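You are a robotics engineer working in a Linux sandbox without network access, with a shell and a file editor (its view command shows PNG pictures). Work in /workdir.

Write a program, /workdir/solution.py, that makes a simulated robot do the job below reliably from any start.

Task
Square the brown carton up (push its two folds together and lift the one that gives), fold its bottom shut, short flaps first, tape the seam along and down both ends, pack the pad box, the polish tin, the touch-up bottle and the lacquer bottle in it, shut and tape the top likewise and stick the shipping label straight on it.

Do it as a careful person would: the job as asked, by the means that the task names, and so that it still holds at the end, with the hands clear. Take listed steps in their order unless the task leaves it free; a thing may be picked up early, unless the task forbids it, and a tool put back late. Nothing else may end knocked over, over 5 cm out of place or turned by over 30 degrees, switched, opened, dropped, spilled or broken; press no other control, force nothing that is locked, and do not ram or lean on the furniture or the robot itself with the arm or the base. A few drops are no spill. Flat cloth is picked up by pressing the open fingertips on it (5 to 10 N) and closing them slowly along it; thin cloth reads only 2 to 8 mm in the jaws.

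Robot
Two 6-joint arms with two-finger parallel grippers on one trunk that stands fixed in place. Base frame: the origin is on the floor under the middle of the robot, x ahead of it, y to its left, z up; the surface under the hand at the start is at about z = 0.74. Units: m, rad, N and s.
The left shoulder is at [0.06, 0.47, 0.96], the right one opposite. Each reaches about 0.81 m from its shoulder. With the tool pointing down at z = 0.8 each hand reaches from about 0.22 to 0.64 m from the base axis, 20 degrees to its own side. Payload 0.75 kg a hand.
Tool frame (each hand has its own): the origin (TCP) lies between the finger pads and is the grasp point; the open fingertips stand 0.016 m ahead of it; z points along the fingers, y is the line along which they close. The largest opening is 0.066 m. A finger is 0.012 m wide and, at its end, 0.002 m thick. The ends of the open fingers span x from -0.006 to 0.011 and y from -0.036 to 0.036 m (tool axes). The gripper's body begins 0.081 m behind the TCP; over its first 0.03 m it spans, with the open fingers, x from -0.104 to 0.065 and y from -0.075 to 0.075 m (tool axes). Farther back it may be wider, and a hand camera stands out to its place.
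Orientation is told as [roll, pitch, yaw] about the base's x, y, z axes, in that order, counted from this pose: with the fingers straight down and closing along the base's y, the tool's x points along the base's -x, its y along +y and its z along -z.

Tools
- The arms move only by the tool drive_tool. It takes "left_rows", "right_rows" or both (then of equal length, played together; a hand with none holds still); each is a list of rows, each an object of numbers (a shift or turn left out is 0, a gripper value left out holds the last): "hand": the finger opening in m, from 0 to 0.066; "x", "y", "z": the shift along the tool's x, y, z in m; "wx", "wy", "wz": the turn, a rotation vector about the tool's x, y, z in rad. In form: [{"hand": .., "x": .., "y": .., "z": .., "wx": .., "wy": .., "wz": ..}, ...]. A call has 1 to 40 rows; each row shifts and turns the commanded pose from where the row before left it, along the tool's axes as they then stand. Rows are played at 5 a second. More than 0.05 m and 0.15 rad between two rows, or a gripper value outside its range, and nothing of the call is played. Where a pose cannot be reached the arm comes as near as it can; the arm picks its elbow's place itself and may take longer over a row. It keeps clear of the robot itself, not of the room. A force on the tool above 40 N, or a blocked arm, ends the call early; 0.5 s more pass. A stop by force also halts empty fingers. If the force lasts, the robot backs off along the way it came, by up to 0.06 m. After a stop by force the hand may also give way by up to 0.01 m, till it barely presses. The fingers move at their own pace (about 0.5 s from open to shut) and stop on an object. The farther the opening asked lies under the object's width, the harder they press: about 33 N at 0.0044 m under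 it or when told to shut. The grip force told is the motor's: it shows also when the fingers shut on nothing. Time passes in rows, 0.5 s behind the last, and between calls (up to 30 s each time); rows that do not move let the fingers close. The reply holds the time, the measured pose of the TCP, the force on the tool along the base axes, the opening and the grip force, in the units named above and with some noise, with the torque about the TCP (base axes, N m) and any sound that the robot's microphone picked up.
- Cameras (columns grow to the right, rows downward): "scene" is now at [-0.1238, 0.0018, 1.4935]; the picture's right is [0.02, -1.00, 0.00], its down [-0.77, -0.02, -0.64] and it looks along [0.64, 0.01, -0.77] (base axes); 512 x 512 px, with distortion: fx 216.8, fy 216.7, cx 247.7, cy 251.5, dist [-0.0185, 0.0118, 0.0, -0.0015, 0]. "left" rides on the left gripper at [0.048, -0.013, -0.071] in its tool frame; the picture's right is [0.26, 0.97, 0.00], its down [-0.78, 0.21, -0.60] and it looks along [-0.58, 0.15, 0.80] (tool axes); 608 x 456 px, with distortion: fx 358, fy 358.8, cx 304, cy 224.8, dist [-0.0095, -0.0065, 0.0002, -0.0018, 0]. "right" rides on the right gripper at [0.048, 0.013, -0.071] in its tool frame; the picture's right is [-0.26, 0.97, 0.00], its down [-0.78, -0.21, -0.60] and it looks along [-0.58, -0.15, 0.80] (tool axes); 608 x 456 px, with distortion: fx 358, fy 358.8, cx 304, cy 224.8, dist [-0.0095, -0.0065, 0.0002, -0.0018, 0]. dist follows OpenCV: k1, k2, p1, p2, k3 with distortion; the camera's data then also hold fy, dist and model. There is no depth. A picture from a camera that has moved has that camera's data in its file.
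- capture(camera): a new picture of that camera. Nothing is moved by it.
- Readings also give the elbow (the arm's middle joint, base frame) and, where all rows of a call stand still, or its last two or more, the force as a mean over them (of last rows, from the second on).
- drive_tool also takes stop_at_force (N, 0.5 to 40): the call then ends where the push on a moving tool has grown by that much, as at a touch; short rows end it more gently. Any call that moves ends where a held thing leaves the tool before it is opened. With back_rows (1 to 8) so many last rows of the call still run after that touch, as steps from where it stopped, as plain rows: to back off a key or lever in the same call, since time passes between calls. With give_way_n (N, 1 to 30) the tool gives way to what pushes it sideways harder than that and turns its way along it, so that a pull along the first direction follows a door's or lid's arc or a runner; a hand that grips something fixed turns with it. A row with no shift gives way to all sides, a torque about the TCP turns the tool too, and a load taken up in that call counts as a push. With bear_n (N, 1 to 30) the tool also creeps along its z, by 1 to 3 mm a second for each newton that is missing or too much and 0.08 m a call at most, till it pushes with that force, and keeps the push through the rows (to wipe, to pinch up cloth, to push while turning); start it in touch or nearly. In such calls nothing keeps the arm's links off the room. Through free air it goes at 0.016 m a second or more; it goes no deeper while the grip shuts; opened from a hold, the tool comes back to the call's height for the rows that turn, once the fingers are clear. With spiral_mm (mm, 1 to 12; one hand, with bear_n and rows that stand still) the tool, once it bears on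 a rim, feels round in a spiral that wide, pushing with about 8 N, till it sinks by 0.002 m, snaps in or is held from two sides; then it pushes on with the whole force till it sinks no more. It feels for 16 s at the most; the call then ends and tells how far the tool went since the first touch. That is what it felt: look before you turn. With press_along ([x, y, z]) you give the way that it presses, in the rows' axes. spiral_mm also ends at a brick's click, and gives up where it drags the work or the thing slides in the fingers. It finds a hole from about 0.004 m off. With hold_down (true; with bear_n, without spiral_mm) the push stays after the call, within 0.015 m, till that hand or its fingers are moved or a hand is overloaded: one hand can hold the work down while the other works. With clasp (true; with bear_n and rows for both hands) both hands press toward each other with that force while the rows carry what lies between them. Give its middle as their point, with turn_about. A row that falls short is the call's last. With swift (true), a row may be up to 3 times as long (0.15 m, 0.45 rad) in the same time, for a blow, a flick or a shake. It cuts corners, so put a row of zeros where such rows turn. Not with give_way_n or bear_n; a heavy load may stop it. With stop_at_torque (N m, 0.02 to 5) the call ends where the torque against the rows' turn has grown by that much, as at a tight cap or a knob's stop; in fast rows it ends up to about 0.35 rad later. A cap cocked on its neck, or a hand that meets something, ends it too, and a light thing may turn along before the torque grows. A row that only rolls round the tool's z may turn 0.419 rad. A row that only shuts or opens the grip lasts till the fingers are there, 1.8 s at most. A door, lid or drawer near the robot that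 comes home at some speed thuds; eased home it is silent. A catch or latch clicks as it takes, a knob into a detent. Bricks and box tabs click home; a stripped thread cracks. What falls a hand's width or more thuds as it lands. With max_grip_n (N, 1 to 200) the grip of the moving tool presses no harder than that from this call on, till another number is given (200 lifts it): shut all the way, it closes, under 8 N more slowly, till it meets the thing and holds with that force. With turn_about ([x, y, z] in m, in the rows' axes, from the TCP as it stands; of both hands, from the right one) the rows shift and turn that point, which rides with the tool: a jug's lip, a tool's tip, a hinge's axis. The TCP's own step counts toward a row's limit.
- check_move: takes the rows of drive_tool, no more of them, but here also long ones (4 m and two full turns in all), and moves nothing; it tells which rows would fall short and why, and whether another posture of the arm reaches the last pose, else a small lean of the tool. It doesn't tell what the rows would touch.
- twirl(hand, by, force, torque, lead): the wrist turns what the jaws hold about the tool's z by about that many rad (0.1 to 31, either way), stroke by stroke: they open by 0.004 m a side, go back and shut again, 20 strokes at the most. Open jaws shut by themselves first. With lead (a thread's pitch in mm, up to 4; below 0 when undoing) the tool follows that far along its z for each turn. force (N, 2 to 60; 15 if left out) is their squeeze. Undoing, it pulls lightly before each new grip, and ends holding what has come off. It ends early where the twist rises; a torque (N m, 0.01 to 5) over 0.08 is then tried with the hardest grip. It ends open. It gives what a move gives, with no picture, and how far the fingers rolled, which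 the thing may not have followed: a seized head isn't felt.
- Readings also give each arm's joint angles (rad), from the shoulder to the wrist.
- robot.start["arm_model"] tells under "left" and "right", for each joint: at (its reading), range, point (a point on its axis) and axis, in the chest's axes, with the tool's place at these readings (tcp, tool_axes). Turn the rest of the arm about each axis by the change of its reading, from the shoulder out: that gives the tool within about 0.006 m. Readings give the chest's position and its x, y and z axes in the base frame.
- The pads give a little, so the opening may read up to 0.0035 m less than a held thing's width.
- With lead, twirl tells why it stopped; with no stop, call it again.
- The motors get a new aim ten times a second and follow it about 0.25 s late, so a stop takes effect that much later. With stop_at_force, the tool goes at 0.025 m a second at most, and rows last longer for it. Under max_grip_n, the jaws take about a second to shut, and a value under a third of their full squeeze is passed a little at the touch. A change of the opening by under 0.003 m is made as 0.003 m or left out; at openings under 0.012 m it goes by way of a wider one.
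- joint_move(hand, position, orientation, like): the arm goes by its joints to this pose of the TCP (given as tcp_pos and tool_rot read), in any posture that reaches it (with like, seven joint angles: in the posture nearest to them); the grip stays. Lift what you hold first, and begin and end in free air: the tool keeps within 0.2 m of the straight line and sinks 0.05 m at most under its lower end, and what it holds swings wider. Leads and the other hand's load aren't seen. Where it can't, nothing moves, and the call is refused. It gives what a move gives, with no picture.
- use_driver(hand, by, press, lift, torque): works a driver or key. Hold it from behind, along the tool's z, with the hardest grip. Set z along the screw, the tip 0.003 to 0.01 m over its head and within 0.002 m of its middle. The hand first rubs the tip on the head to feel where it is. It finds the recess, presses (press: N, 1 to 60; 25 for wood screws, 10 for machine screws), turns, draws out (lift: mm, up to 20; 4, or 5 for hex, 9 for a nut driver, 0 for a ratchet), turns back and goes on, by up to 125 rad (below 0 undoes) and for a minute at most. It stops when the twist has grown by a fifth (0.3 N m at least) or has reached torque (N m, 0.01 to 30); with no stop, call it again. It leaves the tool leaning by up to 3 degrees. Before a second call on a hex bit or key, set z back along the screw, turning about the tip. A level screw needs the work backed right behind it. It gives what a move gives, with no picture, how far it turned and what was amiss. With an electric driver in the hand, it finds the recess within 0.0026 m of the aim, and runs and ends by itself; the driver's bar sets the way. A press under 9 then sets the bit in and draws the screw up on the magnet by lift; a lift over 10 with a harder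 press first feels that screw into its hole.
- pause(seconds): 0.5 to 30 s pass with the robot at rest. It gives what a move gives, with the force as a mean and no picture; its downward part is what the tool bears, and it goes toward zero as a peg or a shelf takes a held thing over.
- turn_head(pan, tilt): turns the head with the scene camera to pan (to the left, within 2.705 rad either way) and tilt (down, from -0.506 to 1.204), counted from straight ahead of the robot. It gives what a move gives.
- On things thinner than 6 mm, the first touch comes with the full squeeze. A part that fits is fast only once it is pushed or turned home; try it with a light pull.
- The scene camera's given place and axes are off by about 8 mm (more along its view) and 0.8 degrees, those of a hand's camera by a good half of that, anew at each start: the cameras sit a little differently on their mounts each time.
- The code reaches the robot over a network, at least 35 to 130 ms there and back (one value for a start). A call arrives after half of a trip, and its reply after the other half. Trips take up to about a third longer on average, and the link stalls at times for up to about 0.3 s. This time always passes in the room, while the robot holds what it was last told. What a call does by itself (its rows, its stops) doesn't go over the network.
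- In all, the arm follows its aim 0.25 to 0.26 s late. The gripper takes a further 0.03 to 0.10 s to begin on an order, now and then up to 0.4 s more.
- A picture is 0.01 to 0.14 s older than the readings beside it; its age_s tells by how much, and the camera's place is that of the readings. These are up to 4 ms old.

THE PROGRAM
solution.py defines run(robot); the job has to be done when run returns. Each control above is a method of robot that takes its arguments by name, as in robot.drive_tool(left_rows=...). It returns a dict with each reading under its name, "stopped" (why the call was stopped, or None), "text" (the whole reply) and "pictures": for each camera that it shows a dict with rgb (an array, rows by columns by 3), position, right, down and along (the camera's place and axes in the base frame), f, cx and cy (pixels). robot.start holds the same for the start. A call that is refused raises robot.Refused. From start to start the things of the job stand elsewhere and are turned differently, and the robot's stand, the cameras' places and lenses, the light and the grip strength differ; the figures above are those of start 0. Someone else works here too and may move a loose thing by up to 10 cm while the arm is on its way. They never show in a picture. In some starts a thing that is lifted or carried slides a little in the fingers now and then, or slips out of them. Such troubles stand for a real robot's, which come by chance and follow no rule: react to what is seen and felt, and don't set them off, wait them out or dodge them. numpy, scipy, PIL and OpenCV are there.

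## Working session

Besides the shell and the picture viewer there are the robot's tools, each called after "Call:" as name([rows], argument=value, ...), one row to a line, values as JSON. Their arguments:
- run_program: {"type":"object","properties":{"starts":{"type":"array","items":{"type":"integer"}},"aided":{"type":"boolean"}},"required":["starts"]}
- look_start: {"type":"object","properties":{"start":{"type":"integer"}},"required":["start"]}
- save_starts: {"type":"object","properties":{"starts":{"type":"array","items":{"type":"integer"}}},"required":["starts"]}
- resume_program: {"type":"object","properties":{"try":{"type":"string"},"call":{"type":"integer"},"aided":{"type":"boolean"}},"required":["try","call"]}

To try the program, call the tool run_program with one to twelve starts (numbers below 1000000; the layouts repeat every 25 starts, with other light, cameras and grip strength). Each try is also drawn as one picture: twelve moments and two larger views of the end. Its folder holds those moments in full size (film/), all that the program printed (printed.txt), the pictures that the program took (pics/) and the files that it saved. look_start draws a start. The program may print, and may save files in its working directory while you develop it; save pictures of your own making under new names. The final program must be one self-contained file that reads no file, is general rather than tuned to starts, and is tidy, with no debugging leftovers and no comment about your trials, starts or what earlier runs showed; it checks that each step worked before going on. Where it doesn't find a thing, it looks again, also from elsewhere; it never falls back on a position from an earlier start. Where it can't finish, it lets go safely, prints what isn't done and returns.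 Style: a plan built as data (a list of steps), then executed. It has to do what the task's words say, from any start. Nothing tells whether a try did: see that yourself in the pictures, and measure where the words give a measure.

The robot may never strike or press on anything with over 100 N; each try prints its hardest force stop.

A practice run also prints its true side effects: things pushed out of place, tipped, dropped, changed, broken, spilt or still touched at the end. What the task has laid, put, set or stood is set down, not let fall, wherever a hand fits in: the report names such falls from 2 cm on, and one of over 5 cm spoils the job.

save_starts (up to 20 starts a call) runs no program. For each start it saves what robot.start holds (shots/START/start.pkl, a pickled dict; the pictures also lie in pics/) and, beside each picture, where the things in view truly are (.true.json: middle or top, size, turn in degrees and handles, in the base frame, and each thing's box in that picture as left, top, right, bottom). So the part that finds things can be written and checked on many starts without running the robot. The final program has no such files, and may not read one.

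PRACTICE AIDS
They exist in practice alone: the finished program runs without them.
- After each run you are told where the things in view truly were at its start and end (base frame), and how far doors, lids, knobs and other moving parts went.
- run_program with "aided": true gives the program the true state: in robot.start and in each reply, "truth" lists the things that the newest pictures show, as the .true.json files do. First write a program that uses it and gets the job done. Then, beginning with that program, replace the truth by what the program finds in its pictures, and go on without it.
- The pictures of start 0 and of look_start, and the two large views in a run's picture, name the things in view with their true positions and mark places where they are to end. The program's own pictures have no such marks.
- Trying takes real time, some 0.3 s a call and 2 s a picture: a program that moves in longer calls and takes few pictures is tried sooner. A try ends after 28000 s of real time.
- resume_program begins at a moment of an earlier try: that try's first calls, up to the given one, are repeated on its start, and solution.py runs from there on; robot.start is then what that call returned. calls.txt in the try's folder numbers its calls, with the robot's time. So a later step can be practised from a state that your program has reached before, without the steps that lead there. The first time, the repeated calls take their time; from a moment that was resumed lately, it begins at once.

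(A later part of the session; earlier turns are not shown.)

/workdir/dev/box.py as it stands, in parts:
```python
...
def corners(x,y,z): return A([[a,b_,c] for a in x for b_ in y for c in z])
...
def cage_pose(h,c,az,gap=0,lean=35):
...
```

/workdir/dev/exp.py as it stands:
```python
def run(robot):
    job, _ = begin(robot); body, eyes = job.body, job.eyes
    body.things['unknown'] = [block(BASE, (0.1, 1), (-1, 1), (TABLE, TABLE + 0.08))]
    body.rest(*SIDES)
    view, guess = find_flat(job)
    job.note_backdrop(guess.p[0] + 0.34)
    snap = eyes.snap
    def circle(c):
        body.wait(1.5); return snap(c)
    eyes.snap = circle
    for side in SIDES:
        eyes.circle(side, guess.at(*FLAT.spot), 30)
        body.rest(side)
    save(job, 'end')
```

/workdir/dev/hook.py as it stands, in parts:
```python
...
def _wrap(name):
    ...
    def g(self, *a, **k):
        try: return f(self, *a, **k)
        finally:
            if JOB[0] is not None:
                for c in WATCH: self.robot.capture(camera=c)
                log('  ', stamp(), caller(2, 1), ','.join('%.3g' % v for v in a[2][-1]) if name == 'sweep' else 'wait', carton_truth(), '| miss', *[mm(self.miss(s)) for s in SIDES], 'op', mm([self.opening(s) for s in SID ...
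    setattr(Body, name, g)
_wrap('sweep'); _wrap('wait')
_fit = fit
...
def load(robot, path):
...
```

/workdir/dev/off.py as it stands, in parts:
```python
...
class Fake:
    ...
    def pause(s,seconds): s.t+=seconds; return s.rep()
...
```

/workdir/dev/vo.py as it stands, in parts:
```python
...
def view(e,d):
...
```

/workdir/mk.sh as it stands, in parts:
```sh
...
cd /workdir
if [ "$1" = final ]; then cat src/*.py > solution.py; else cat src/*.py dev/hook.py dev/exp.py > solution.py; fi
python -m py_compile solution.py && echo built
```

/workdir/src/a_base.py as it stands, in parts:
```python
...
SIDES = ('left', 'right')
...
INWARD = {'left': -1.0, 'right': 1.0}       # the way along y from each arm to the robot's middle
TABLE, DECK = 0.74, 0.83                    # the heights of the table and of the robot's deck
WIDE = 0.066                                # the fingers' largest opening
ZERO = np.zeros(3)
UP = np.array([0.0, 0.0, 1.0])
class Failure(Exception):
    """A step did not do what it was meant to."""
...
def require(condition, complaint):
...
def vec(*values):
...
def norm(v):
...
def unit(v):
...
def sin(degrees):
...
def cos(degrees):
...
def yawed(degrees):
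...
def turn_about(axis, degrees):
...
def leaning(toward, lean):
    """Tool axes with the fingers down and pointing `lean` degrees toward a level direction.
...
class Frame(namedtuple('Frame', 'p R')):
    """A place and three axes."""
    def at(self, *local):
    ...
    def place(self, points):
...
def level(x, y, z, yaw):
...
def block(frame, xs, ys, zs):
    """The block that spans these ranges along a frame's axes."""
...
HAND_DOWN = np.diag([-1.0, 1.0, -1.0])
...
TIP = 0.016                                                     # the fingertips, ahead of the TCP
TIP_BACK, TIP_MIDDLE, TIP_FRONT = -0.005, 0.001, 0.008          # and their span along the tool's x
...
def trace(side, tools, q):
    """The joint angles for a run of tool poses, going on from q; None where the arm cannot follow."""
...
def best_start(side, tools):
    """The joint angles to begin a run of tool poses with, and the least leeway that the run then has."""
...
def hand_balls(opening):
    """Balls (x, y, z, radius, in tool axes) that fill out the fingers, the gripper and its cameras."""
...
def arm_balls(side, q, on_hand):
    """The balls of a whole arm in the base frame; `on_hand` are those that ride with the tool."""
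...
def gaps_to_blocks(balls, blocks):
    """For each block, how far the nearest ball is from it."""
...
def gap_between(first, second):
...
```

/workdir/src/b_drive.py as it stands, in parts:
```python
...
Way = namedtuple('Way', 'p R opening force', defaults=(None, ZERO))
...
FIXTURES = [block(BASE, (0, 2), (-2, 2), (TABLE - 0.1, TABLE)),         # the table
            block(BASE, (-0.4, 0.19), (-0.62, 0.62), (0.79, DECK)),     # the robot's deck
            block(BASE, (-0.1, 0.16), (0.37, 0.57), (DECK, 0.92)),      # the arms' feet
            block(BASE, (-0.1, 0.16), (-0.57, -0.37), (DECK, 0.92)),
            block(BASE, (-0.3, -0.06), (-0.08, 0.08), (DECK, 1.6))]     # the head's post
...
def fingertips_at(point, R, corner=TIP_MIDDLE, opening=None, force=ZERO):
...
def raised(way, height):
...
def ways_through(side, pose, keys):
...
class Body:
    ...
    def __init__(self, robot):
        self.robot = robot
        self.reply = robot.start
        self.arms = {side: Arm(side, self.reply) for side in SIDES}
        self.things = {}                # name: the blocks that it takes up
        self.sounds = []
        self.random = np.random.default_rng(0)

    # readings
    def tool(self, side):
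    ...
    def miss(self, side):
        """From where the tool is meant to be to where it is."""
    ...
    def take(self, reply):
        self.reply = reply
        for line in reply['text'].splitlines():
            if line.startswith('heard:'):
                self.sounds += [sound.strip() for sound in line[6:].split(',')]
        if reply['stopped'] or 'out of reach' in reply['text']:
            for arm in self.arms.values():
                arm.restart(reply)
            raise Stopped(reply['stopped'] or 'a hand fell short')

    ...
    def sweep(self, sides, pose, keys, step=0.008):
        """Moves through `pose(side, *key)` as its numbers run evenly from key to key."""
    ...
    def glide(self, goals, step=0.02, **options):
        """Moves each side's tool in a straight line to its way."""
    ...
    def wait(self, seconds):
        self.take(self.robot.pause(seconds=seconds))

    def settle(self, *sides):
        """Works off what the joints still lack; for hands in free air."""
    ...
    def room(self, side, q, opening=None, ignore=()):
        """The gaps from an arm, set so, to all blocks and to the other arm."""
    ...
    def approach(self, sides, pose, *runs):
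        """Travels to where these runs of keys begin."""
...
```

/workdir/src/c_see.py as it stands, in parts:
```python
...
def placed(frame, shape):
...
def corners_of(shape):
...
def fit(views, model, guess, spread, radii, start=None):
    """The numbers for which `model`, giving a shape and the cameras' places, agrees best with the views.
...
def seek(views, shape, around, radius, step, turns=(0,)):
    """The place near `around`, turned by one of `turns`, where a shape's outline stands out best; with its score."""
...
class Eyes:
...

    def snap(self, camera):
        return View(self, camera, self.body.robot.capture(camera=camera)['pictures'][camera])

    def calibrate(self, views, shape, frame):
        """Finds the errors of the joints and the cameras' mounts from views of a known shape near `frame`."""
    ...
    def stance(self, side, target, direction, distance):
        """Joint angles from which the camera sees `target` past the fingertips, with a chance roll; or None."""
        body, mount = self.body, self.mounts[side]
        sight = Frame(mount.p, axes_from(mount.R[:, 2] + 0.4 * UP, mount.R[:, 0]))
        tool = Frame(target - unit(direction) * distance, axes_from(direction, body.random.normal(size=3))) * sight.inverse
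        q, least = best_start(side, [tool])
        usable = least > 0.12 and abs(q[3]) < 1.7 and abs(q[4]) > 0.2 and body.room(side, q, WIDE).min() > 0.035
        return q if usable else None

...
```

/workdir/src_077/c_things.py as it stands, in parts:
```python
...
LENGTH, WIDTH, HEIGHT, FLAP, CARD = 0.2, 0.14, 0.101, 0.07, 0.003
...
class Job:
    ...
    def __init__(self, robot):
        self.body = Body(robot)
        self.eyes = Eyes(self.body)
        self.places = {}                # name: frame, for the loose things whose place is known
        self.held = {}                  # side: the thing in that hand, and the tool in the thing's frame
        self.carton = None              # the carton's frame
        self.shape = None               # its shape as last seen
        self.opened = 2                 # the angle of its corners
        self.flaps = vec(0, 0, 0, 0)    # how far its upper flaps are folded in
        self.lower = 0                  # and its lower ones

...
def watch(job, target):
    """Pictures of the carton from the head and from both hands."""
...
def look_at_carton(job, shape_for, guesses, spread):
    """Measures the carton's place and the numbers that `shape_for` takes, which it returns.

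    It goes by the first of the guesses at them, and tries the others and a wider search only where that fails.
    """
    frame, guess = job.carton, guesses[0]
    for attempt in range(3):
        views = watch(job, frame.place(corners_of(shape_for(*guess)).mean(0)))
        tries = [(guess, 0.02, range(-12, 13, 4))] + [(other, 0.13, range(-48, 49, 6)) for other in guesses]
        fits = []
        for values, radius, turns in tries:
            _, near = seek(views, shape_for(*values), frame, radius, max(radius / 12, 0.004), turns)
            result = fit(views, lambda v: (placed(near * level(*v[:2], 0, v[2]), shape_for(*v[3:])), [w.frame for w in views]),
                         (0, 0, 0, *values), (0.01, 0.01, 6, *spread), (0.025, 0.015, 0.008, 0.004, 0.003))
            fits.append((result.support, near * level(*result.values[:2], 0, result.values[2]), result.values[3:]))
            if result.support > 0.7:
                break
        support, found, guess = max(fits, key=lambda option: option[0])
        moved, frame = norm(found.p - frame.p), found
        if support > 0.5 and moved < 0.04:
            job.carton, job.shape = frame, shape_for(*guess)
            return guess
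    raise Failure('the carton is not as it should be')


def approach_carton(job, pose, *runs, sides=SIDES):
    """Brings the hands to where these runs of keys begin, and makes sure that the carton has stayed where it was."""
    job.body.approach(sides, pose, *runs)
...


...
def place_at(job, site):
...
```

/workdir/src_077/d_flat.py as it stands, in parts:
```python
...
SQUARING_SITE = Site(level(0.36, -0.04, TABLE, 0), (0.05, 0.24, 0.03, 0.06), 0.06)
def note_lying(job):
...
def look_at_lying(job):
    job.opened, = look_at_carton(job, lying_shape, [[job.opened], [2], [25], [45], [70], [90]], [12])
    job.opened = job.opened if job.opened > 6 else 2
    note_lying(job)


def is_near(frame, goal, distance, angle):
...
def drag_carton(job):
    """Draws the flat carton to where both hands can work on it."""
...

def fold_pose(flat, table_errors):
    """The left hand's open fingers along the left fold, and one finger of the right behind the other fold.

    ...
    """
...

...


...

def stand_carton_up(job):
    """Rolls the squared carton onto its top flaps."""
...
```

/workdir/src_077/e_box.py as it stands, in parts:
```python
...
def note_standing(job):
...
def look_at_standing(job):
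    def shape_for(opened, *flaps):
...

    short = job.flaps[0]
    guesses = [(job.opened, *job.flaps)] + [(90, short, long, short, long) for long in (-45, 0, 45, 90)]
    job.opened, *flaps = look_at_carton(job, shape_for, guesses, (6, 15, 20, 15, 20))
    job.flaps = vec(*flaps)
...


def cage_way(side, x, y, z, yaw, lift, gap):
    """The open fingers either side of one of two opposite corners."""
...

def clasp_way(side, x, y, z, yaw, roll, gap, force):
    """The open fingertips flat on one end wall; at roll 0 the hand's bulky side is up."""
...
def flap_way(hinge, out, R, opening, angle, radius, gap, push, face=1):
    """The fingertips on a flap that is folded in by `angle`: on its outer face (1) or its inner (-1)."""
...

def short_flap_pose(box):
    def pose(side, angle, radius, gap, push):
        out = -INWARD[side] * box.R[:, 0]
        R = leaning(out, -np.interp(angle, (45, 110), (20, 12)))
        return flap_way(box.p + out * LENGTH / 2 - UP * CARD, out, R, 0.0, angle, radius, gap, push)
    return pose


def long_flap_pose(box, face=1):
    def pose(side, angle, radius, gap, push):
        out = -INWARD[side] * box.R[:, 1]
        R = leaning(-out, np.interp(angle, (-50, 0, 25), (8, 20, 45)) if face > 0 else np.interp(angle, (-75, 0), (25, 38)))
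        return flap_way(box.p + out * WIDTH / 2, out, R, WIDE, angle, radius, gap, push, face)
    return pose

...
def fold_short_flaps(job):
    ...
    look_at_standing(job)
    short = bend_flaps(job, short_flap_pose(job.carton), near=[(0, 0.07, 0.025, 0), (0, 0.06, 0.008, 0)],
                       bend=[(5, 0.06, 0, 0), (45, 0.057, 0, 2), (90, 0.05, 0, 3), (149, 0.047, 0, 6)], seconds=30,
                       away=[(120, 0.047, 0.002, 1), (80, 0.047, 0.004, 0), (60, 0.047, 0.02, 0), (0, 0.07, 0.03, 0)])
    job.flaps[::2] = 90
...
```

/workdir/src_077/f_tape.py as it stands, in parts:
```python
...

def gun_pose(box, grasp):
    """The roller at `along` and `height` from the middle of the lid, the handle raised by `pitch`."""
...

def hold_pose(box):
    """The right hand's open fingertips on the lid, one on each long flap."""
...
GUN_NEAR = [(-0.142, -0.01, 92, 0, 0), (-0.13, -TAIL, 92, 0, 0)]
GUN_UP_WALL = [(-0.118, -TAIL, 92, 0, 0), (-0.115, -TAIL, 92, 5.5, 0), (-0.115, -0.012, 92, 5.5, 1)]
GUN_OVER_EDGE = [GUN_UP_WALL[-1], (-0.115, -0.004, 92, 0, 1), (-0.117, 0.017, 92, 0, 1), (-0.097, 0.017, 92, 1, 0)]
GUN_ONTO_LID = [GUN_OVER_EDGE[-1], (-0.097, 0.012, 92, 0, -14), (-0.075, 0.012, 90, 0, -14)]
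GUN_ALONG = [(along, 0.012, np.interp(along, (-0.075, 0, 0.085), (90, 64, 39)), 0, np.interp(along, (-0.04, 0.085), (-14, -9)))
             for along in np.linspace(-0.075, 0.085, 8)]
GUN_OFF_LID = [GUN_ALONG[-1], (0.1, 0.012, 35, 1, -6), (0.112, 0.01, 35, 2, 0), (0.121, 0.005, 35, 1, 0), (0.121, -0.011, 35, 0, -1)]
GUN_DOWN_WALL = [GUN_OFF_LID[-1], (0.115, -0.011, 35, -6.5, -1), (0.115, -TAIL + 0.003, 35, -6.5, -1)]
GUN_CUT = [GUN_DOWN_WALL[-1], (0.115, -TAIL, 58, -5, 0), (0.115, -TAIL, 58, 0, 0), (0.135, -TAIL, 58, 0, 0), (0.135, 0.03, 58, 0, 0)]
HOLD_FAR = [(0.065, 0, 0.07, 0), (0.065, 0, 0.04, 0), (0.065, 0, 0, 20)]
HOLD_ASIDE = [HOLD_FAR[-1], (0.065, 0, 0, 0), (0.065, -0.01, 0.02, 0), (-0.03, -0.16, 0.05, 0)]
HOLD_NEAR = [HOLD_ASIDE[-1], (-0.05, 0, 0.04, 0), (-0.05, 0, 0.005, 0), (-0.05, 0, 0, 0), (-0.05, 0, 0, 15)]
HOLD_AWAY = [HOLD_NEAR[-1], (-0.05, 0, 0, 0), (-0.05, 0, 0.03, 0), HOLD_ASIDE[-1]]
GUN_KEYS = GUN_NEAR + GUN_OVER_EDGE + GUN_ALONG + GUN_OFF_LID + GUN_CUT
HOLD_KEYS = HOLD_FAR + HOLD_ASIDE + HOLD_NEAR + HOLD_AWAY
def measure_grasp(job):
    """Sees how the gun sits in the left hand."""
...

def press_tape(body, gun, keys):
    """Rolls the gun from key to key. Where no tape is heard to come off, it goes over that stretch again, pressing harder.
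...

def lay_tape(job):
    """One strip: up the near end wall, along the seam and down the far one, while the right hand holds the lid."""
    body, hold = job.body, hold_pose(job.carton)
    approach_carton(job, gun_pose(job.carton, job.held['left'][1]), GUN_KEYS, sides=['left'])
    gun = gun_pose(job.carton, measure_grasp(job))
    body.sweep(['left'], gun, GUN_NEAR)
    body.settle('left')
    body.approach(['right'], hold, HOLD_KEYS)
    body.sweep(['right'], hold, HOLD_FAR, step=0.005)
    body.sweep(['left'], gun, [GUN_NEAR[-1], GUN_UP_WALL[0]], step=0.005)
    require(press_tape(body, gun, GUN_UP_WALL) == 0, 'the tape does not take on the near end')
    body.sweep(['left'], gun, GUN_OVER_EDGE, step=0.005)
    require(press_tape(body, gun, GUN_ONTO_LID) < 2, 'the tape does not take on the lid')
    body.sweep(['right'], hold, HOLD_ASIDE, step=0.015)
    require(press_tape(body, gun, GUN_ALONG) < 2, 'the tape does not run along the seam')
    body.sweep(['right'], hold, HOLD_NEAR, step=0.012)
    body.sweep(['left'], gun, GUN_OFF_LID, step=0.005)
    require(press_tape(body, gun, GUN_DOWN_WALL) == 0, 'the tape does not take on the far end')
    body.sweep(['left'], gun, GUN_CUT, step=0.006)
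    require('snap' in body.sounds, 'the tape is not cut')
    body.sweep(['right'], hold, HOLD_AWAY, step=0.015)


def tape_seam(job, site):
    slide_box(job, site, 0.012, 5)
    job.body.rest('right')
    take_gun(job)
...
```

```bash
cd /workdir && cat > dev/ed.py <<'EOF'
def sub(path, old, new, count=1):
    s = open(path).read(); assert s.count(old) >= 1, (path, old); assert count == 0 or s.count(old) == 1, ('many', path, old)
    open(path, 'w').write(s.replace(old, new))
def between(path, first, last, new):
    """replace from the start of `first` up to (not including) `last`"""
    s = open(path).read(); i = s.index(first); j = s.index(last, i + 1) if last else len(s); open(path, 'w').write(s[:i] + new + s[j:])
EOF
python - <<'EOF'
exec(open('/workdir/dev/ed.py').read())
# come to rest before pictures; stances with a bent elbow
sub('src/b_drive.py', '''        self.sounds = []
''', '''        self.sounds = []
        self.at_rest = True
''')
sub('src/b_drive.py', '''        self.reply = reply
        for line''', '''        self.reply, self.at_rest = reply, False
        for line''')
sub('src/b_drive.py', '''        self.take(self.robot.pause(seconds=seconds))
''', '''        self.take(self.robot.pause(seconds=seconds))
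        self.at_rest = True
''')
sub('src/c_see.py', '''    def snap(self, camera):
''', '''    def snap(self, camera):
        if not self.body.at_rest:
            self.body.wait(0.6)
''')
sub('src/c_see.py', "usable = least > 0.12 and abs(q[3]) < 1.7 and abs(q[4]) > 0.2 and body.room(side, q, WIDE).min() > 0.035",
 "usable = least > 0.12 and q[2] > 0.8 and abs(q[3]) < 1.7 and abs(q[4]) > 0.2 and body.room(side, q, WIDE).min() > 0.035")
between('src/c_things.py', '''    frame, guess = job.carton, guesses[0]
''', 'def approach_carton', '''    def attempt(values, radius, turns):
        _, near = seek(views, shape_for(*values), frame, radius, max(radius / 12, 0.004), turns)
        result = fit(views, lambda v: (placed(near * level(*v[:2], 0, v[2]), shape_for(*v[3:])), [view.frame for view in views]),
                     (0, 0, 0, *values), (0.01, 0.01, 6, *spread), (0.025, 0.015, 0.008, 0.004, 0.003))
        return result.support, near * level(*result.values[:2], 0, result.values[2]), result.values[3:]

    frame, guess = job.carton, guesses[0]
    for _ in range(3):
        views = watch(job, frame.place(corners_of(shape_for(*guess)).mean(0)))
        fits = [attempt(guess, 0.02, range(-12, 13, 4))]
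        if fits[0][0] < 0.77:
            fits += [attempt(other, 0.13, range(-48, 49, 6)) for other in guesses]
        support, found, guess = max(fits, key=lambda option: option[0])
        moved, frame = norm(found.p - frame.p), found
        if support > 0.55 and moved < 0.04:
            job.carton, job.shape = frame, shape_for(*guess)
            return guess
    raise Failure('the carton is not as it should be')


''')
sub('src/c_things.py', '''        self.opened = 2                 # the angle of its corners
''', '''        self.table_errors = dict.fromkeys(SIDES, 0.0)       # how much too high each hand finds the table beside it
        self.opened = 2                 # the angle of its corners
''')
between('src/d_flat.py', 'def fold_pose', 'def stand_carton_up', '''def left_stop(flat, lift, angle, gap, push, down):
    """The left hand's open fingertips on the table, along the left fold; the hand leans away as the wall rises."""
    lean, inward = np.interp(angle, (35, 70), (10, 47)), -flat.R[:, 1]
    point = flat.at(0, LENGTH / 2 + CARD + gap, lift + 0.012 * sin(lean))
    return fingertips_at(point, leaning(inward, lean), TIP_BACK, WIDE, inward * push - UP * down)


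def right_hook(flat, lift, angle, outside, tilt, opening, push, down):
    """The right hand's outer fingertip, at `outside` and `lift` from the right fold's hinge."""
    R = flat.R @ turn_about((1, 0, 0), tilt) @ HAND_DOWN
    point = flat.at(0, -LENGTH / 2 - WIDTH * cos(angle) - outside, CARD + WIDTH * sin(angle) + lift)
    return fingertips_at(point + R[:, 1] * opening / 2, R, opening=opening, force=flat.R[:, 1] * push - UP * down)


def cracking_pose(flat, errors, height):
    """The hands either side of the flat carton, the right fingertip at `height` over the hinge.

    The carton is opened by `angle`. The hands stand off by `gap` and `rise`, and push with `share` of their force.
    """
    def pose(side, angle, gap, rise, share):
        push, lift = share * np.interp(angle, (2, 10, 20, 35), (22, 19, 10, 6.5)), rise + errors[side]
        if side == 'left':
            return left_stop(flat, lift, angle, gap, push, 2 * min(push, 4))
        return right_hook(flat, lift + height, angle, gap + CARD, 22, 0.05, push, share * min(angle / 8, 1.5))
    return pose


def opening_pose(flat, errors):
    """The right hand's outer finger hooked under the lifted fold; near square, its inner one bears on the top wall."""
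    def pose(side, angle, gap, rise, share):
        def by_angle(*values):
            return np.interp(angle, (10, 20, 45, 65, 80, 90, 105, 120, 135), values)

        push, lift = share * by_angle(12, 10, 6, 4.5, 3, 2, 1, 0, 0), rise + errors[side]
        if side == 'left':
            return left_stop(flat, lift, angle, gap, push, 0.7 * push)
        outside, tilt = by_angle(2, 2, 2.4, 2, 2, 3, 5.5, 8.5, 11) / 1000, by_angle(22, 20, 16, 13, 11, 11, 11, 11, 11)
        opening, down = 0.048 + outside, share * by_angle(0, 1, 1.5, 3, 13, 13, 13, 9, 5)
        return right_hook(flat, lift + CARD - opening * sin(11), angle, gap + outside, tilt, opening, push, down)
    return pose


def feel_table(job, pose):
    """Sets both hands' fingertips on the table beside the folds, to learn how high each hand finds it."""
    def lowered(side, height):
        way = pose(side, 2, 0.015, 0, 0)
        tips = way.p + [(x, y * way.opening / 2, TIP) for x in (TIP_BACK, TIP_FRONT) for y in (-1, 1)] @ way.R.T
        return raised(way, TABLE + height - tips[:, 2].min())

    body = job.body
    body.sweep(SIDES, lowered, [(0.01,), (-0.004,)], step=0.003)
    job.table_errors.update({side: body.miss(side)[2] - 0.004 for side in SIDES})
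    body.sweep(SIDES, lowered, [(-0.004,), (0.008,)], step=0.003)


def come_to_folds(job, pose, angle, last):
    body = job.body
    approach_carton(job, pose, [(angle, 0.015, 0.06, 0), (angle, 0, 0, 0), (last, 0, 0, 0)])
    body.sweep(SIDES, pose, [(angle, 0.015, 0.06, 0), (angle, 0.015, 0.012, 0)])
    body.settle(*SIDES)


def push_folds(body, pose, angle):
    for gap in (0.012, 0):
        body.glide({side: pose(side, angle, gap, 0.002 * (side == 'left'), 0) for side in SIDES}, step=0.003)
    body.sweep(SIDES, pose, [(angle, 0, 0, 0), (angle, 0, 0, 0.1), (angle, 0, 0, 1)])


def crack_carton(job, height):
    """Pushes the folds together hard and lifts the right one a little, so that it stays off the table."""
    body, pose = job.body, cracking_pose(job.carton, job.table_errors, height)
    come_to_folds(job, pose, 2, 35)
    feel_table(job, pose)
    push_folds(body, pose, 2)
    body.sweep(SIDES, pose, [(2, 0, 0, 1), (10, 0, 0, 1)], step=0.003)
    body.sweep(SIDES, pose, [(10, 0, 0, 1), (35, 0, 0, 1)], step=0.006)
    body.wait(5)
    body.sweep(SIDES, pose, [(35, 0, 0, 1), (20, 0, 0, 0.3), (9, 0.001, 0, 0), (9, 0.02, 0.008, 0), (9, 0.02, 0.06, 0)], step=0.007)
    job.opened = 14
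    note_lying(job)


def open_carton(job):
    """Lifts the right fold over and holds it beyond square, so that the carton springs back to square."""
    body, errors, angle = job.body, dict(job.table_errors), job.opened
    pose, upright = opening_pose(job.carton, errors), (max(angle, 82), 0, 0, 1)
    come_to_folds(job, pose, angle, 80)
    push_folds(body, pose, angle)
    body.sweep(SIDES, pose, [(angle, 0, 0, 1), upright], step=0.006)
    errors['right'] += np.clip(body.miss('right')[2], -0.004, 0.004)        # so that it bears as hard as it is meant to
    body.sweep(['right'], pose, [upright, upright])
    body.sweep(['left'], pose, [upright, (82, 0, 0, 0), (82, 0.02, 0.015, 0), (82, 0.12, 0.08, 0)], step=0.015)
    body.sweep(['right'], pose, [upright, (135, 0, 0, 1)], step=0.007)
    body.wait(25)
    body.sweep(['right'], pose, [(135, 0, 0, 1), (105, 0, 0, 0.6), (92, 0, 0.002, 0), (85, 0.008, 0.02, 0), (85, 0.03, 0.06, 0)],
               step=0.007)
    job.opened = 90
    note_lying(job)


def square_carton(job):
    look_at_lying(job)
    for height in (0.0005, 0.002, -0.001):
        if job.opened == 2:
            if not is_near(job.carton, place_at(job, SQUARING_SITE), 0.025, 8):
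                drag_carton(job)
            crack_carton(job, height)
            look_at_lying(job)
    require(job.opened > 2, 'the fold does not give')
    open_carton(job)
    look_at_lying(job)
    require(job.opened > 78, 'the carton springs back too far')


''')
sub('src/d_flat.py', "[[job.opened], [2], [25], [45], [70], [90]]", "[[job.opened], [2], [14], [30], [50], [70], [90]]")
sub('src/e_box.py', '''    short = job.flaps[0]
    guesses = [(job.opened, *job.flaps)] + [(90, short, long, short, long) for long in (-45, 0, 45, 90)]
''', '''    stages = ((0, 0), (0, -45), (90, -45), (90, 0), (90, 45), (90, 90))
    guesses = [(job.opened, *job.flaps)] + [(90, *stage, *stage) for stage in stages]
''')
between('src/e_box.py', 'def cage_way', 'def clasp_way', '''def cage_pose(leans):
    """The open fingers either side of one of two opposite corners."""
    def pose(side, x, y, z, yaw, lift, gap):
        box, sign, play = level(x, y, z, yaw), -INWARD[side], 0.0025
        on_end = box.at(sign * (LENGTH / 2 + CARD + play), sign * (WIDTH / 2 + CARD - 0.028), lift - 0.0185)
        on_side = box.at(sign * (LENGTH / 2 + CARD - 0.046), sign * (WIDTH / 2 + CARD + play), lift - 0.0185)
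        inward = np.cross(UP, unit(on_side - on_end))
        return fingertips_at((on_end + on_side) / 2 - inward * gap, leaning(inward, leans[side]), TIP_BACK, norm(on_side - on_end))
    return pose


def cage_lean(side, keys):
    """The lean nearest to the usual one with which an arm can go through these keys."""
    return max((35, 30, 40, 25, 45, 20), key=lambda lean: min(
        best_start(side, ways_through(side, cage_pose({side: lean}), keys))[1], 0.15))


def slide_box(job, site, distance=0.008, angle=3.5):
    """Slides and turns the standing carton to a place, caged between the hands by two corners."""
    goal = place_at(job, site)
    look_at_standing(job)
    for _ in range(3):
        start = job.carton
        if is_near(start, goal, distance, angle):
            return
        here, beyond = (*start.p, start.yaw), np.clip(goal.yaw - start.yaw, -4, 3.5)        # it lags in the cage
        there = (*goal.p[:2], start.p[2], goal.yaw + beyond)
        after = (*there[:3], goal.yaw)
        keys = [(*here, 0.03, 0.05), (*here, 0, 0.02), (*here, 0, 0), (*there, 0, 0),
                (*after, 0, 0), (*after, 0, 0.02), (*after, 0.03, 0.05)]
        pose = cage_pose({side: cage_lean(side, keys) for side in SIDES})
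        approach_carton(job, pose, keys)
        job.body.sweep(SIDES, pose, keys, step=0.009)
        job.carton = level(*after)
        note_standing(job)
        look_at_standing(job)
    require(is_near(job.carton, goal, 2 * distance, 2 * angle), 'the carton does not come along')


''')
between('src/e_box.py', 'def short_flap_pose', 'def long_flap_pose', '''def short_flap_pose(box):
    """At `roll` 1 the hand stands across the flap, so that the outer finger's pad grips it; at 0 it fits into the carton."""
    def pose(side, angle, radius, gap, push, roll):
        out, opening = -INWARD[side] * box.R[:, 0], 0.03 * roll
        R = leaning(out, -np.interp(angle, (70, 110), (20, 12)) - 15 * roll) @ yawed(SHORT_ROLL[side] * roll)
        way = flap_way(box.p + out * LENGTH / 2 - UP * CARD, out, R, opening, angle, radius, gap, push)
        return way._replace(p=way.p - np.sign(R[:, 1] @ out) * R[:, 1] * opening / 2)
    return pose


SHORT_ROLL = {'left': 90, 'right': 90}


''')
sub('src/e_box.py', '''near=[(0, 0.07, 0.025, 0), (0, 0.06, 0.008, 0)],
                       bend=[(5, 0.06, 0, 0), (45, 0.057, 0, 2), (90, 0.05, 0, 3), (149, 0.047, 0, 6)], seconds=30,
                       away=[(120, 0.047, 0.002, 1), (80, 0.047, 0.004, 0), (60, 0.047, 0.02, 0), (0, 0.07, 0.03, 0)])''',
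'''near=[(0, 0.09, 0.02, 0, 1), (0, 0.06, 0.008, 0, 1)],
                       bend=[(5, 0.06, 0, 0, 1), (45, 0.058, 0, 2, 1), (75, 0.053, 0, 2.5, 0), (90, 0.05, 0, 3, 0),
                             (149, 0.047, 0, 6, 0)], seconds=30,
                       away=[(120, 0.047, 0.002, 1, 0), (80, 0.047, 0.004, 0, 0), (60, 0.047, 0.02, 0, 0), (0, 0.07, 0.03, 0, 0)])''')
EOF
cat > /tmp/t1.py <<'EOF'
exec(open('/workdir/dev/vo.py').read())
keys=[(0, 0.09, 0.02, 0, 1), (0, 0.06, 0.008, 0, 1),(5, 0.06, 0, 0, 1), (45, 0.058, 0, 2, 1), (75, 0.053, 0, 2.5, 0), (90, 0.05, 0, 3, 0),(149, 0.047, 0, 6, 0),(0, 0.07, 0.03, 0, 0)]
for name,box in (('bottom',level(.345,.015,.9115,41)),('top',level(.35,-.02,.8425,42))):
  blocks=[]
  for w in (-1,1): blocks.append(block(box*Frame(vec(0,w*.07,0),turn_about((1,0,0),-w*45)),(-.1,.1),(0,w*.003),(0,.0715)))
  for l in (90,-90):
    for r in (90,-90):
        SHORT_ROLL.update(left=l,right=r); pose=short_flap_pose(box); B={};o=[]
        for s in SIDES:
            W=ways_through(s,pose,keys); q,le=best_start(s,W)
            if q is None: o.append(s+' none'); continue
            tr=trace(s,W,q); B[s]=[arm_balls(s,q,hand_balls(w.opening)) for q,w in zip(tr,W)]
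            o.append('%s leeway %.2f q6 %.1f..%.1f flap %.3f deck %.3f'%(s,le,tr[0][5],tr[-1][5],min(gaps_to_blocks(b,blocks).min() for b in B[s]),min(gaps_to_blocks(b,FIXTURES[:2]).min() for b in B[s])))
        if len(B)==2: g=[gap_between(a,b) for a,b in zip(*B.values())]; o.append('gap %.3f @%d'%(min(g),np.argmin(g)))
        print(name,l,r,o)
keys=[(.366,-.038,.9115,94,0.03, 0.05),(.366,-.038,.9115,94,0,0),(.345,.015,.9115,37,0,0),(.345,.015,.9115,41,.03,.05)]
for lean in (45,40,35,30,25,20): print(lean,[best_start(s,ways_through(s,cage_pose({s:lean}),keys))[1] for s in SIDES])
EOF
python /tmp/t1.py
```

```text
bottom 90 90 ['left leeway 0.26 q6 -0.1..1.4 flap 0.036 deck 0.133', 'right leeway 0.33 q6 -0.8..-2.6 flap 0.036 deck 0.105', 'gap -0.008 @81']
bottom 90 -90 ['left leeway 0.26 q6 -0.1..1.4 flap 0.036 deck 0.133', 'right leeway 0.00 q6 -0.8..0.6 flap 0.036 deck 0.105', 'gap -0.008 @81']
bottom -90 90 ['left leeway 0.03 q6 3.0..1.4 flap 0.036 deck 0.133', 'right leeway 0.33 q6 -0.8..-2.6 flap 0.036 deck 0.105', 'gap -0.008 @81']
bottom -90 -90 ['left leeway 0.03 q6 3.0..1.4 flap 0.036 deck 0.133', 'right leeway 0.00 q6 -0.8..0.6 flap 0.036 deck 0.105', 'gap -0.008 @81']
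top 90 90 ['left leeway 0.31 q6 -0.1..1.4 flap 0.036 deck 0.064', 'right leeway 0.28 q6 -0.7..-2.6 flap 0.036 deck 0.049', 'gap -0.008 @81']
top 90 -90 ['left leeway 0.31 q6 -0.1..1.4 flap 0.036 deck 0.064', 'right leeway 0.00 q6 -0.8..0.6 flap 0.036 deck 0.049', 'gap -0.008 @81']
top -90 90 ['left leeway 0.07 q6 3.0..1.4 flap 0.036 deck 0.064', 'right leeway 0.28 q6 -0.7..-2.6 flap 0.036 deck 0.049', 'gap -0.008 @81']
top -90 -90 ['left leeway 0.07 q6 3.0..1.4 flap 0.036 deck 0.064', 'right leeway 0.00 q6 -0.8..0.6 flap 0.036 deck 0.049', 'gap -0.008 @81']
45 [0.901435995110635, -1.0]
40 [0.9456423792301333, -1.0]
35 [0.9390468052580143, -1.0]
30 [0.9248769655402023, 0.07483857463156068]
25 [0.9035495796866113, 0.23699279849225124]
20 [0.8754919971719365, 0.34749092006097376]
```

```bash
cd /workdir && python - <<'EOF'
exec(open('/workdir/dev/ed.py').read())
sub('src/e_box.py', "yawed(SHORT_ROLL[side] * roll)", "yawed(90 * roll)")
sub('src/e_box.py', "SHORT_ROLL = {'left': 90, 'right': 90}\n\n\n", "")
EOF
cat > /tmp/t1.py <<'EOF'
exec(open('/workdir/dev/vo.py').read())
keys=[(0, 0.09, 0.02, 0, 1), (0, 0.06, 0.008, 0, 1),(5, 0.06, 0, 0, 1), (45, 0.058, 0, 2, 1), (75, 0.053, 0, 2.5, 0), (90, 0.05, 0, 3, 0),(149, 0.047, 0, 6, 0),(120, 0.047, 0.002, 1, 0), (80, 0.047, 0.004, 0, 0), (60, 0.047, 0.02, 0, 0),(0, 0.07, 0.03, 0, 0)]
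box=level(.345,.015,.9115,41); pose=short_flap_pose(box); B={}
for s in SIDES:
    W=ways_through(s,pose,keys); q,le=best_start(s,W); tr=trace(s,W,q); B[s]=[arm_balls(s,q,hand_balls(w.opening)) for q,w in zip(tr,W)]
print((np.array([gap_between(a,b) for a,b in zip(*B.values())]).reshape(-1,13)*1e3).round())
EOF
python /tmp/t1.py
```

```text
[[187. 185. 183. 181. 179. 177. 175. 173. 171. 169. 167. 165. 163.]
 [163. 161. 158. 156. 154. 152. 150. 147. 145. 143. 141. 138. 136.]
 [136. 129. 122. 116. 109. 103.  96.  90.  84.  79.  73.  68.  63.]
 [ 63.  64.  66.  70.  73.  77.  80.  75.  63.  52.  43.  33.  25.]
 [ 25.  24.  23.  22.  21.  20.  19.  18.  17.  16.  16.  15.  14.]
 [ 14.  11.   8.   5.   4.   6.   9.  12.  16.  20.  25.  31.  37.]
 [ 37.  34.  31.  28.  25.  23.  20.  18.  16.  14.  12.  11.   9.]
 [  9.   8.   7.   6.   7.   9.  12.  14.  17.  20.  24.  28.  32.]
 [ 32.  35.  37.  41.  44.  47.  51.  54.  57.  60.  64.  68.  72.]
 [ 72.  78.  86.  94. 104. 114. 126. 138. 151. 164. 178. 192. 206.]]
```

```bash
cd /workdir && python - <<'EOF'
exec(open('/workdir/dev/ed.py').read())
between('src/f_tape.py', 'def gun_pose', 'def hold_pose', '''class Roller:
    """Steers the gun's roller over a carton."""

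    def __init__(self, body, box, grasp):
        self.body, self.box, self.grasp = body, box, grasp
        self.stray = ZERO       # how far the soft arm lets it stray sideways for each newton of its push

    def pose(self, _, along, height, pitch, push_along, push_up):
        """The roller at `along` and `height` from the middle of the lid, the handle raised by `pitch`."""
        seam = self.box.R[:, 0]
        x, y = -seam * cos(pitch) - UP * sin(pitch), -seam * sin(pitch) + UP * cos(pitch)
        force = seam * push_along + UP * push_up
        gun = Frame(self.box.at(along, 0, CARD + height) - self.stray * norm(force), np.c_[x, y, np.cross(x, y)])
        return Way(*(gun * self.grasp), force=force)

    def roll(self, keys, step=0.005):
        arm = self.body.arms['left']
        self.body.sweep(['left'], self.pose, keys, step)
        off = self.body.tool('left').place(arm.load.point) - Frame(*arm.way[:2]).place(arm.load.point)
        push = norm(arm.force)
        self.stray = np.clip(off - arm.force * (off @ arm.force) / push ** 2, -0.012, 0.012) / push if push > 3 else ZERO

    def press(self, keys):
        """Rolls from key to key. Where no tape is heard to come off, it goes over that stretch again, pressing harder.

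        Returns how many stretches stayed silent.
        """
        sounds, silent = self.body.sounds, 0
        for first, last in itertools.pairwise(vec(*key) for key in keys):
            sounds.clear()
            self.roll([first, last])
            for gain in (1.2, 1.45):
                if 'rip' not in sounds:
                    harder = (1, 1, 1, gain, gain)
                    self.roll([last, first * harder, last * harder])
            silent += 'rip' not in sounds
        return silent


''')
sub('src/f_tape.py', '''(-0.117, 0.017, 92, 0, 1), (-0.097, 0.017, 92, 1, 0)]
GUN_ONTO_LID = [GUN_OVER_EDGE[-1], (-0.097, 0.012, 92, 0, -14), (-0.075, 0.012, 90, 0, -14)]
GUN_ALONG = [(along, 0.012, np.interp(along, (-0.075, 0, 0.085), (90, 64, 39)), 0, np.interp(along, (-0.04, 0.085), (-14, -9)))
             for along in np.linspace(-0.075, 0.085, 8)]''', '''(-0.117, 0.018, 92, 0, 1), (-0.088, 0.018, 92, 1, 0),
                 (-0.088, 0.012, 92, 0, -7)]
GUN_ONTO_LID = [GUN_OVER_EDGE[-1], (-0.091, 0.012, 92, 0, -14), (-0.069, 0.012, 88, 0, -14)]
GUN_ALONG = [(along, 0.012, np.interp(along, (-0.069, 0, 0.085), (88, 64, 39)), 0, np.interp(along, (-0.04, 0.085), (-14, -9)))
             for along in np.linspace(-0.069, 0.085, 8)]''')
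between('src/f_tape.py', 'def press_tape', 'def tape_seam', '''def lay_tape(job):
    """One strip: up the near end wall, along the seam and down the far one, while the right hand holds the lid."""
    body, hold = job.body, hold_pose(job.carton)
    roller = Roller(body, job.carton, job.held['left'][1])
    approach_carton(job, roller.pose, GUN_KEYS, sides=['left'])
    roller.grasp = measure_grasp(job)
    roller.roll(GUN_NEAR, step=0.008)
    body.settle('left')
    body.approach(['right'], hold, HOLD_KEYS)
    body.sweep(['right'], hold, HOLD_FAR, step=0.005)
    roller.roll([GUN_NEAR[-1], GUN_UP_WALL[0]])
    require(roller.press(GUN_UP_WALL) == 0, 'the tape does not take on the near end')
    roller.roll(GUN_OVER_EDGE[:2])
    roller.roll(GUN_OVER_EDGE[1:])
    require(roller.press(GUN_ONTO_LID) < 2, 'the tape does not take on the lid')
    body.sweep(['right'], hold, HOLD_ASIDE, step=0.015)
    require(roller.press(GUN_ALONG) < 2, 'the tape does not run along the seam')
    body.sweep(['right'], hold, HOLD_NEAR, step=0.012)
    roller.roll(GUN_OFF_LID)
    require(roller.press(GUN_DOWN_WALL) == 0, 'the tape does not take on the far end')
    roller.roll(GUN_CUT, step=0.006)
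    require('snap' in body.sounds, 'the tape is not cut')
    body.sweep(['right'], hold, HOLD_AWAY, step=0.015)


''')
sub('dev/hook.py', "_wrap('sweep'); _wrap('wait')", "_wrap('sweep'); _wrap('wait')")
sub('dev/hook.py', "if JOB[0] is not None:\n                for c", "if JOB[0] is not None and not (name == 'wait' and (a or [k.get('seconds')])[0] < 1):\n                for c")
EOF
echo "TRIES = 3" > dev/exp.py; ./mk.sh; export OMP_NUM_THREADS=1 OPENBLAS_NUM_THREADS=1; time python dev/sim.py
```

```text
built
 0 t=1330 cpu=12 tou:r9 pol:r9 pad:r19 lac:r39 pinch25/0  | 7fold_short/l/arm=3 7fold_short/r/arm=3 16fold_short/l/arm=3 16fold_short/r/arm=3 19stick_labe/l/label=1
 1 t=1334 cpu=12 pol:r9 tou:r9 lac:r9 pad:r50 pinch25/0  | 7fold_short/l/arm=3 7fold_short/r/arm=3 16fold_short/l/arm=3 16fold_short/r/arm=3 19stick_labe/l/label=1
 2 t=1319 cpu=12 pol:r9 lac:r9 pad:r19 tou:r29 pinch25/0  | 7fold_short/l/arm=3 7fold_short/r/arm=3 16fold_short/l/arm=3 16fold_short/r/arm=3 19stick_labe/l/label=1
 3 t=1451 cpu=12 pol:r29 tou:l19 tou:r19 pad:l12 pad:r29 lac:l39 lac:r19 pinch25/0  | 7fold_short/l/arm=3 7fold_short/r/arm=3 16fold_short/l/arm=3 16fold_short/r/arm=3 19stick_labe/l/label=1
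 4 t=1360 cpu=12 pol:r9 lac:r9 tou:r19 pad:l50 pad:r19 pinch25/0  | 7fold_short/l/arm=3 7fold_short/r/arm=3 16fold_short/l/arm=3 16fold_short/r/arm=3 19stick_labe/l/label=1
 5 t=1372 cpu=12 lac:r9 pol:r9 pad:r39 tou:l9 tou:r9 pinch25/0  | 7fold_short/l/arm=3 7fold_short/r/arm=3 16fold_short/l/arm=3 16fold_short/r/arm=3 19stick_labe/l/label=1
 6 t=1334 cpu=11 pol:r9 tou:r9 lac:r9 pad:r30 pinch25/0  | 7fold_short/l/arm=3 7fold_short/r/arm=3 16fold_short/l/arm=3 16fold_short/r/arm=3 19stick_labe/l/label=1
 7 t=1362 cpu=12 pol:r9 tou:r9 pad:r18 lac:l29 lac:r9 pinch25/0  | 7fold_short/l/arm=3 7fold_short/r/arm=3 16fold_short/l/arm=3 16fold_short/r/arm=3 19stick_labe/l/label=1
 8 t=1357 cpu=11 pad:r39 tou:r9 pol:r29 lac:l39 lac:r9 pinch25/0  | 7fold_short/l/arm=3 7fold_short/r/arm=3 16fold_short/l/arm=3 16fold_short/r/arm=3 19stick_labe/l/label=1
 9 t=1301 cpu=10 pad:r0 lac:r9 pol:r9 tou:r19 pinch25/0  | 7fold_short/l/arm=3 7fold_short/r/arm=3 10turn_box_o/l/tape g=2 16fold_short/l/arm=3 16fold_short/r/arm=3 19stick_labe/l/label=1
10 t=1365 cpu=11 pad:r7 tou:r9 lac:r9 pol:l19 pol:r9 pinch25/0  | 2set_goods_/l/label=3 7fold_short/l/arm=3 7fold_short/r/arm=3 16fold_short/l/arm=3 16fold_short/r/arm=3 19stick_labe/l/label=1
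11 t=1301 cpu=11 tou:r9 lac:r9 pol:r19 pad:r30 pinch25/0  | 7fold_short/l/arm=3 7fold_short/r/arm=3 10turn_box_o/l/tape g=2 16fold_short/l/arm=3 16fold_short/r/arm=3 19stick_labe/l/label=1
12 t=1307 cpu=11 pol:r9 lac:r9 tou:r9 pad:r19 pinch25/0  | 7fold_short/l/arm=3 7fold_short/r/arm=3 16fold_short/l/arm=3 16fold_short/r/arm=3 19stick_labe/l/label=1
13 t=1386 cpu=11 pad:r0 pol:r9 lac:r19 tou:l9 tou:r19 pinch25/0  | 7fold_short/l/arm=3 7fold_short/r/arm=3 16fold_short/l/arm=3 16fold_short/r/arm=3 19stick_labe/l/label=1
14 t=1315 cpu=11 lac:r9 pad:r0 tou:r9 pol:r9 pinch25/0  | 7fold_short/l/arm=3 7fold_short/r/arm=3 10turn_box_o/l/tape g=2 16fold_short/l/arm=3 16fold_short/r/arm=3 19stick_labe/l/label=1
15 t=1331 cpu=11 lac:r9 pol:r19 pad:r29 tou:r39 pinch25/0  | 7fold_short/l/arm=3 7fold_short/r/arm=3 16fold_short/l/arm=3 16fold_short/r/arm=3 19stick_labe/l/label=1
16 t=1382 cpu=12 pad:r0 tou:r29 lac:r39 pol:l39 pol:r19 pinch25/0  | 2set_goods_/l/label=3 7fold_short/l/arm=3 7fold_short/r/arm=3 16fold_short/l/arm=3 16fold_short/r/arm=3 19stick_labe/l/label=1
17 t=1386 cpu=12 pol:r9 tou:r9 lac:r59 pad:l42 pad:r0 pinch25/0  | 7fold_short/l/arm=3 7fold_short/r/arm=3 16fold_short/l/arm=3 16fold_short/r/arm=3 19stick_labe/l/label=1
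18 t=1328 cpu=11 pad:r0 tou:r9 lac:r9 pol:r9 pinch32/-12  | 7fold_short/l/arm=3 7fold_short/r/arm=3 16fold_short/l/arm=3 16fold_short/r/arm=3 19stick_labe/l/label=0
19 t=1347 cpu=11 pol:r9 pad:r19 lac:r19 tou:l9 tou:r9 pinch25/0  | 7fold_short/l/arm=3 7fold_short/r/arm=3 16fold_short/l/arm=3 16fold_short/r/arm=3 19stick_labe/l/label=1
20 t=1347 cpu=11 pol:r9 lac:r9 pad:r9 tou:r29 pinch25/0  | 7fold_short/l/arm=3 7fold_short/r/arm=3 16fold_short/l/arm=3 16fold_short/r/arm=3 19stick_labe/l/label=1
21 t=1320 cpu=10 pad:r0 pol:r9 tou:r9 lac:r50 pinch25/0  | 7fold_short/l/arm=3 7fold_short/r/arm=3 16fold_short/l/arm=3 16fold_short/r/arm=3 19stick_labe/l/label=1
22 t=1324 cpu=11 tou:r9 pad:r0 lac:r19 pol:r29 pinch25/0  | 7fold_short/l/arm=3 7fold_short/r/arm=3 10turn_box_o/l/tape g=2 16fold_short/l/arm=3 16fold_short/r/arm=3 19stick_labe/l/label=1
23 t=1351 cpu=11 tou:r9 pad:r0 lac:r9 pol:l9 pol:r9 pinch25/0  | 7fold_short/l/arm=3 7fold_short/r/arm=3 16fold_short/l/arm=3 16fold_short/r/arm=3 19stick_labe/l/label=1
24 t=1353 cpu=11 pad:r0 tou:r9 lac:r9 pol:l19 pol:r9 pinch25/0  | 7fold_short/l/arm=3 7fold_short/r/arm=3 16fold_short/l/arm=3 16fold_short/r/arm=3 19stick_labe/l/label=1
real	2m32.915s
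user	4m52.184s
sys	0m0.418s
```

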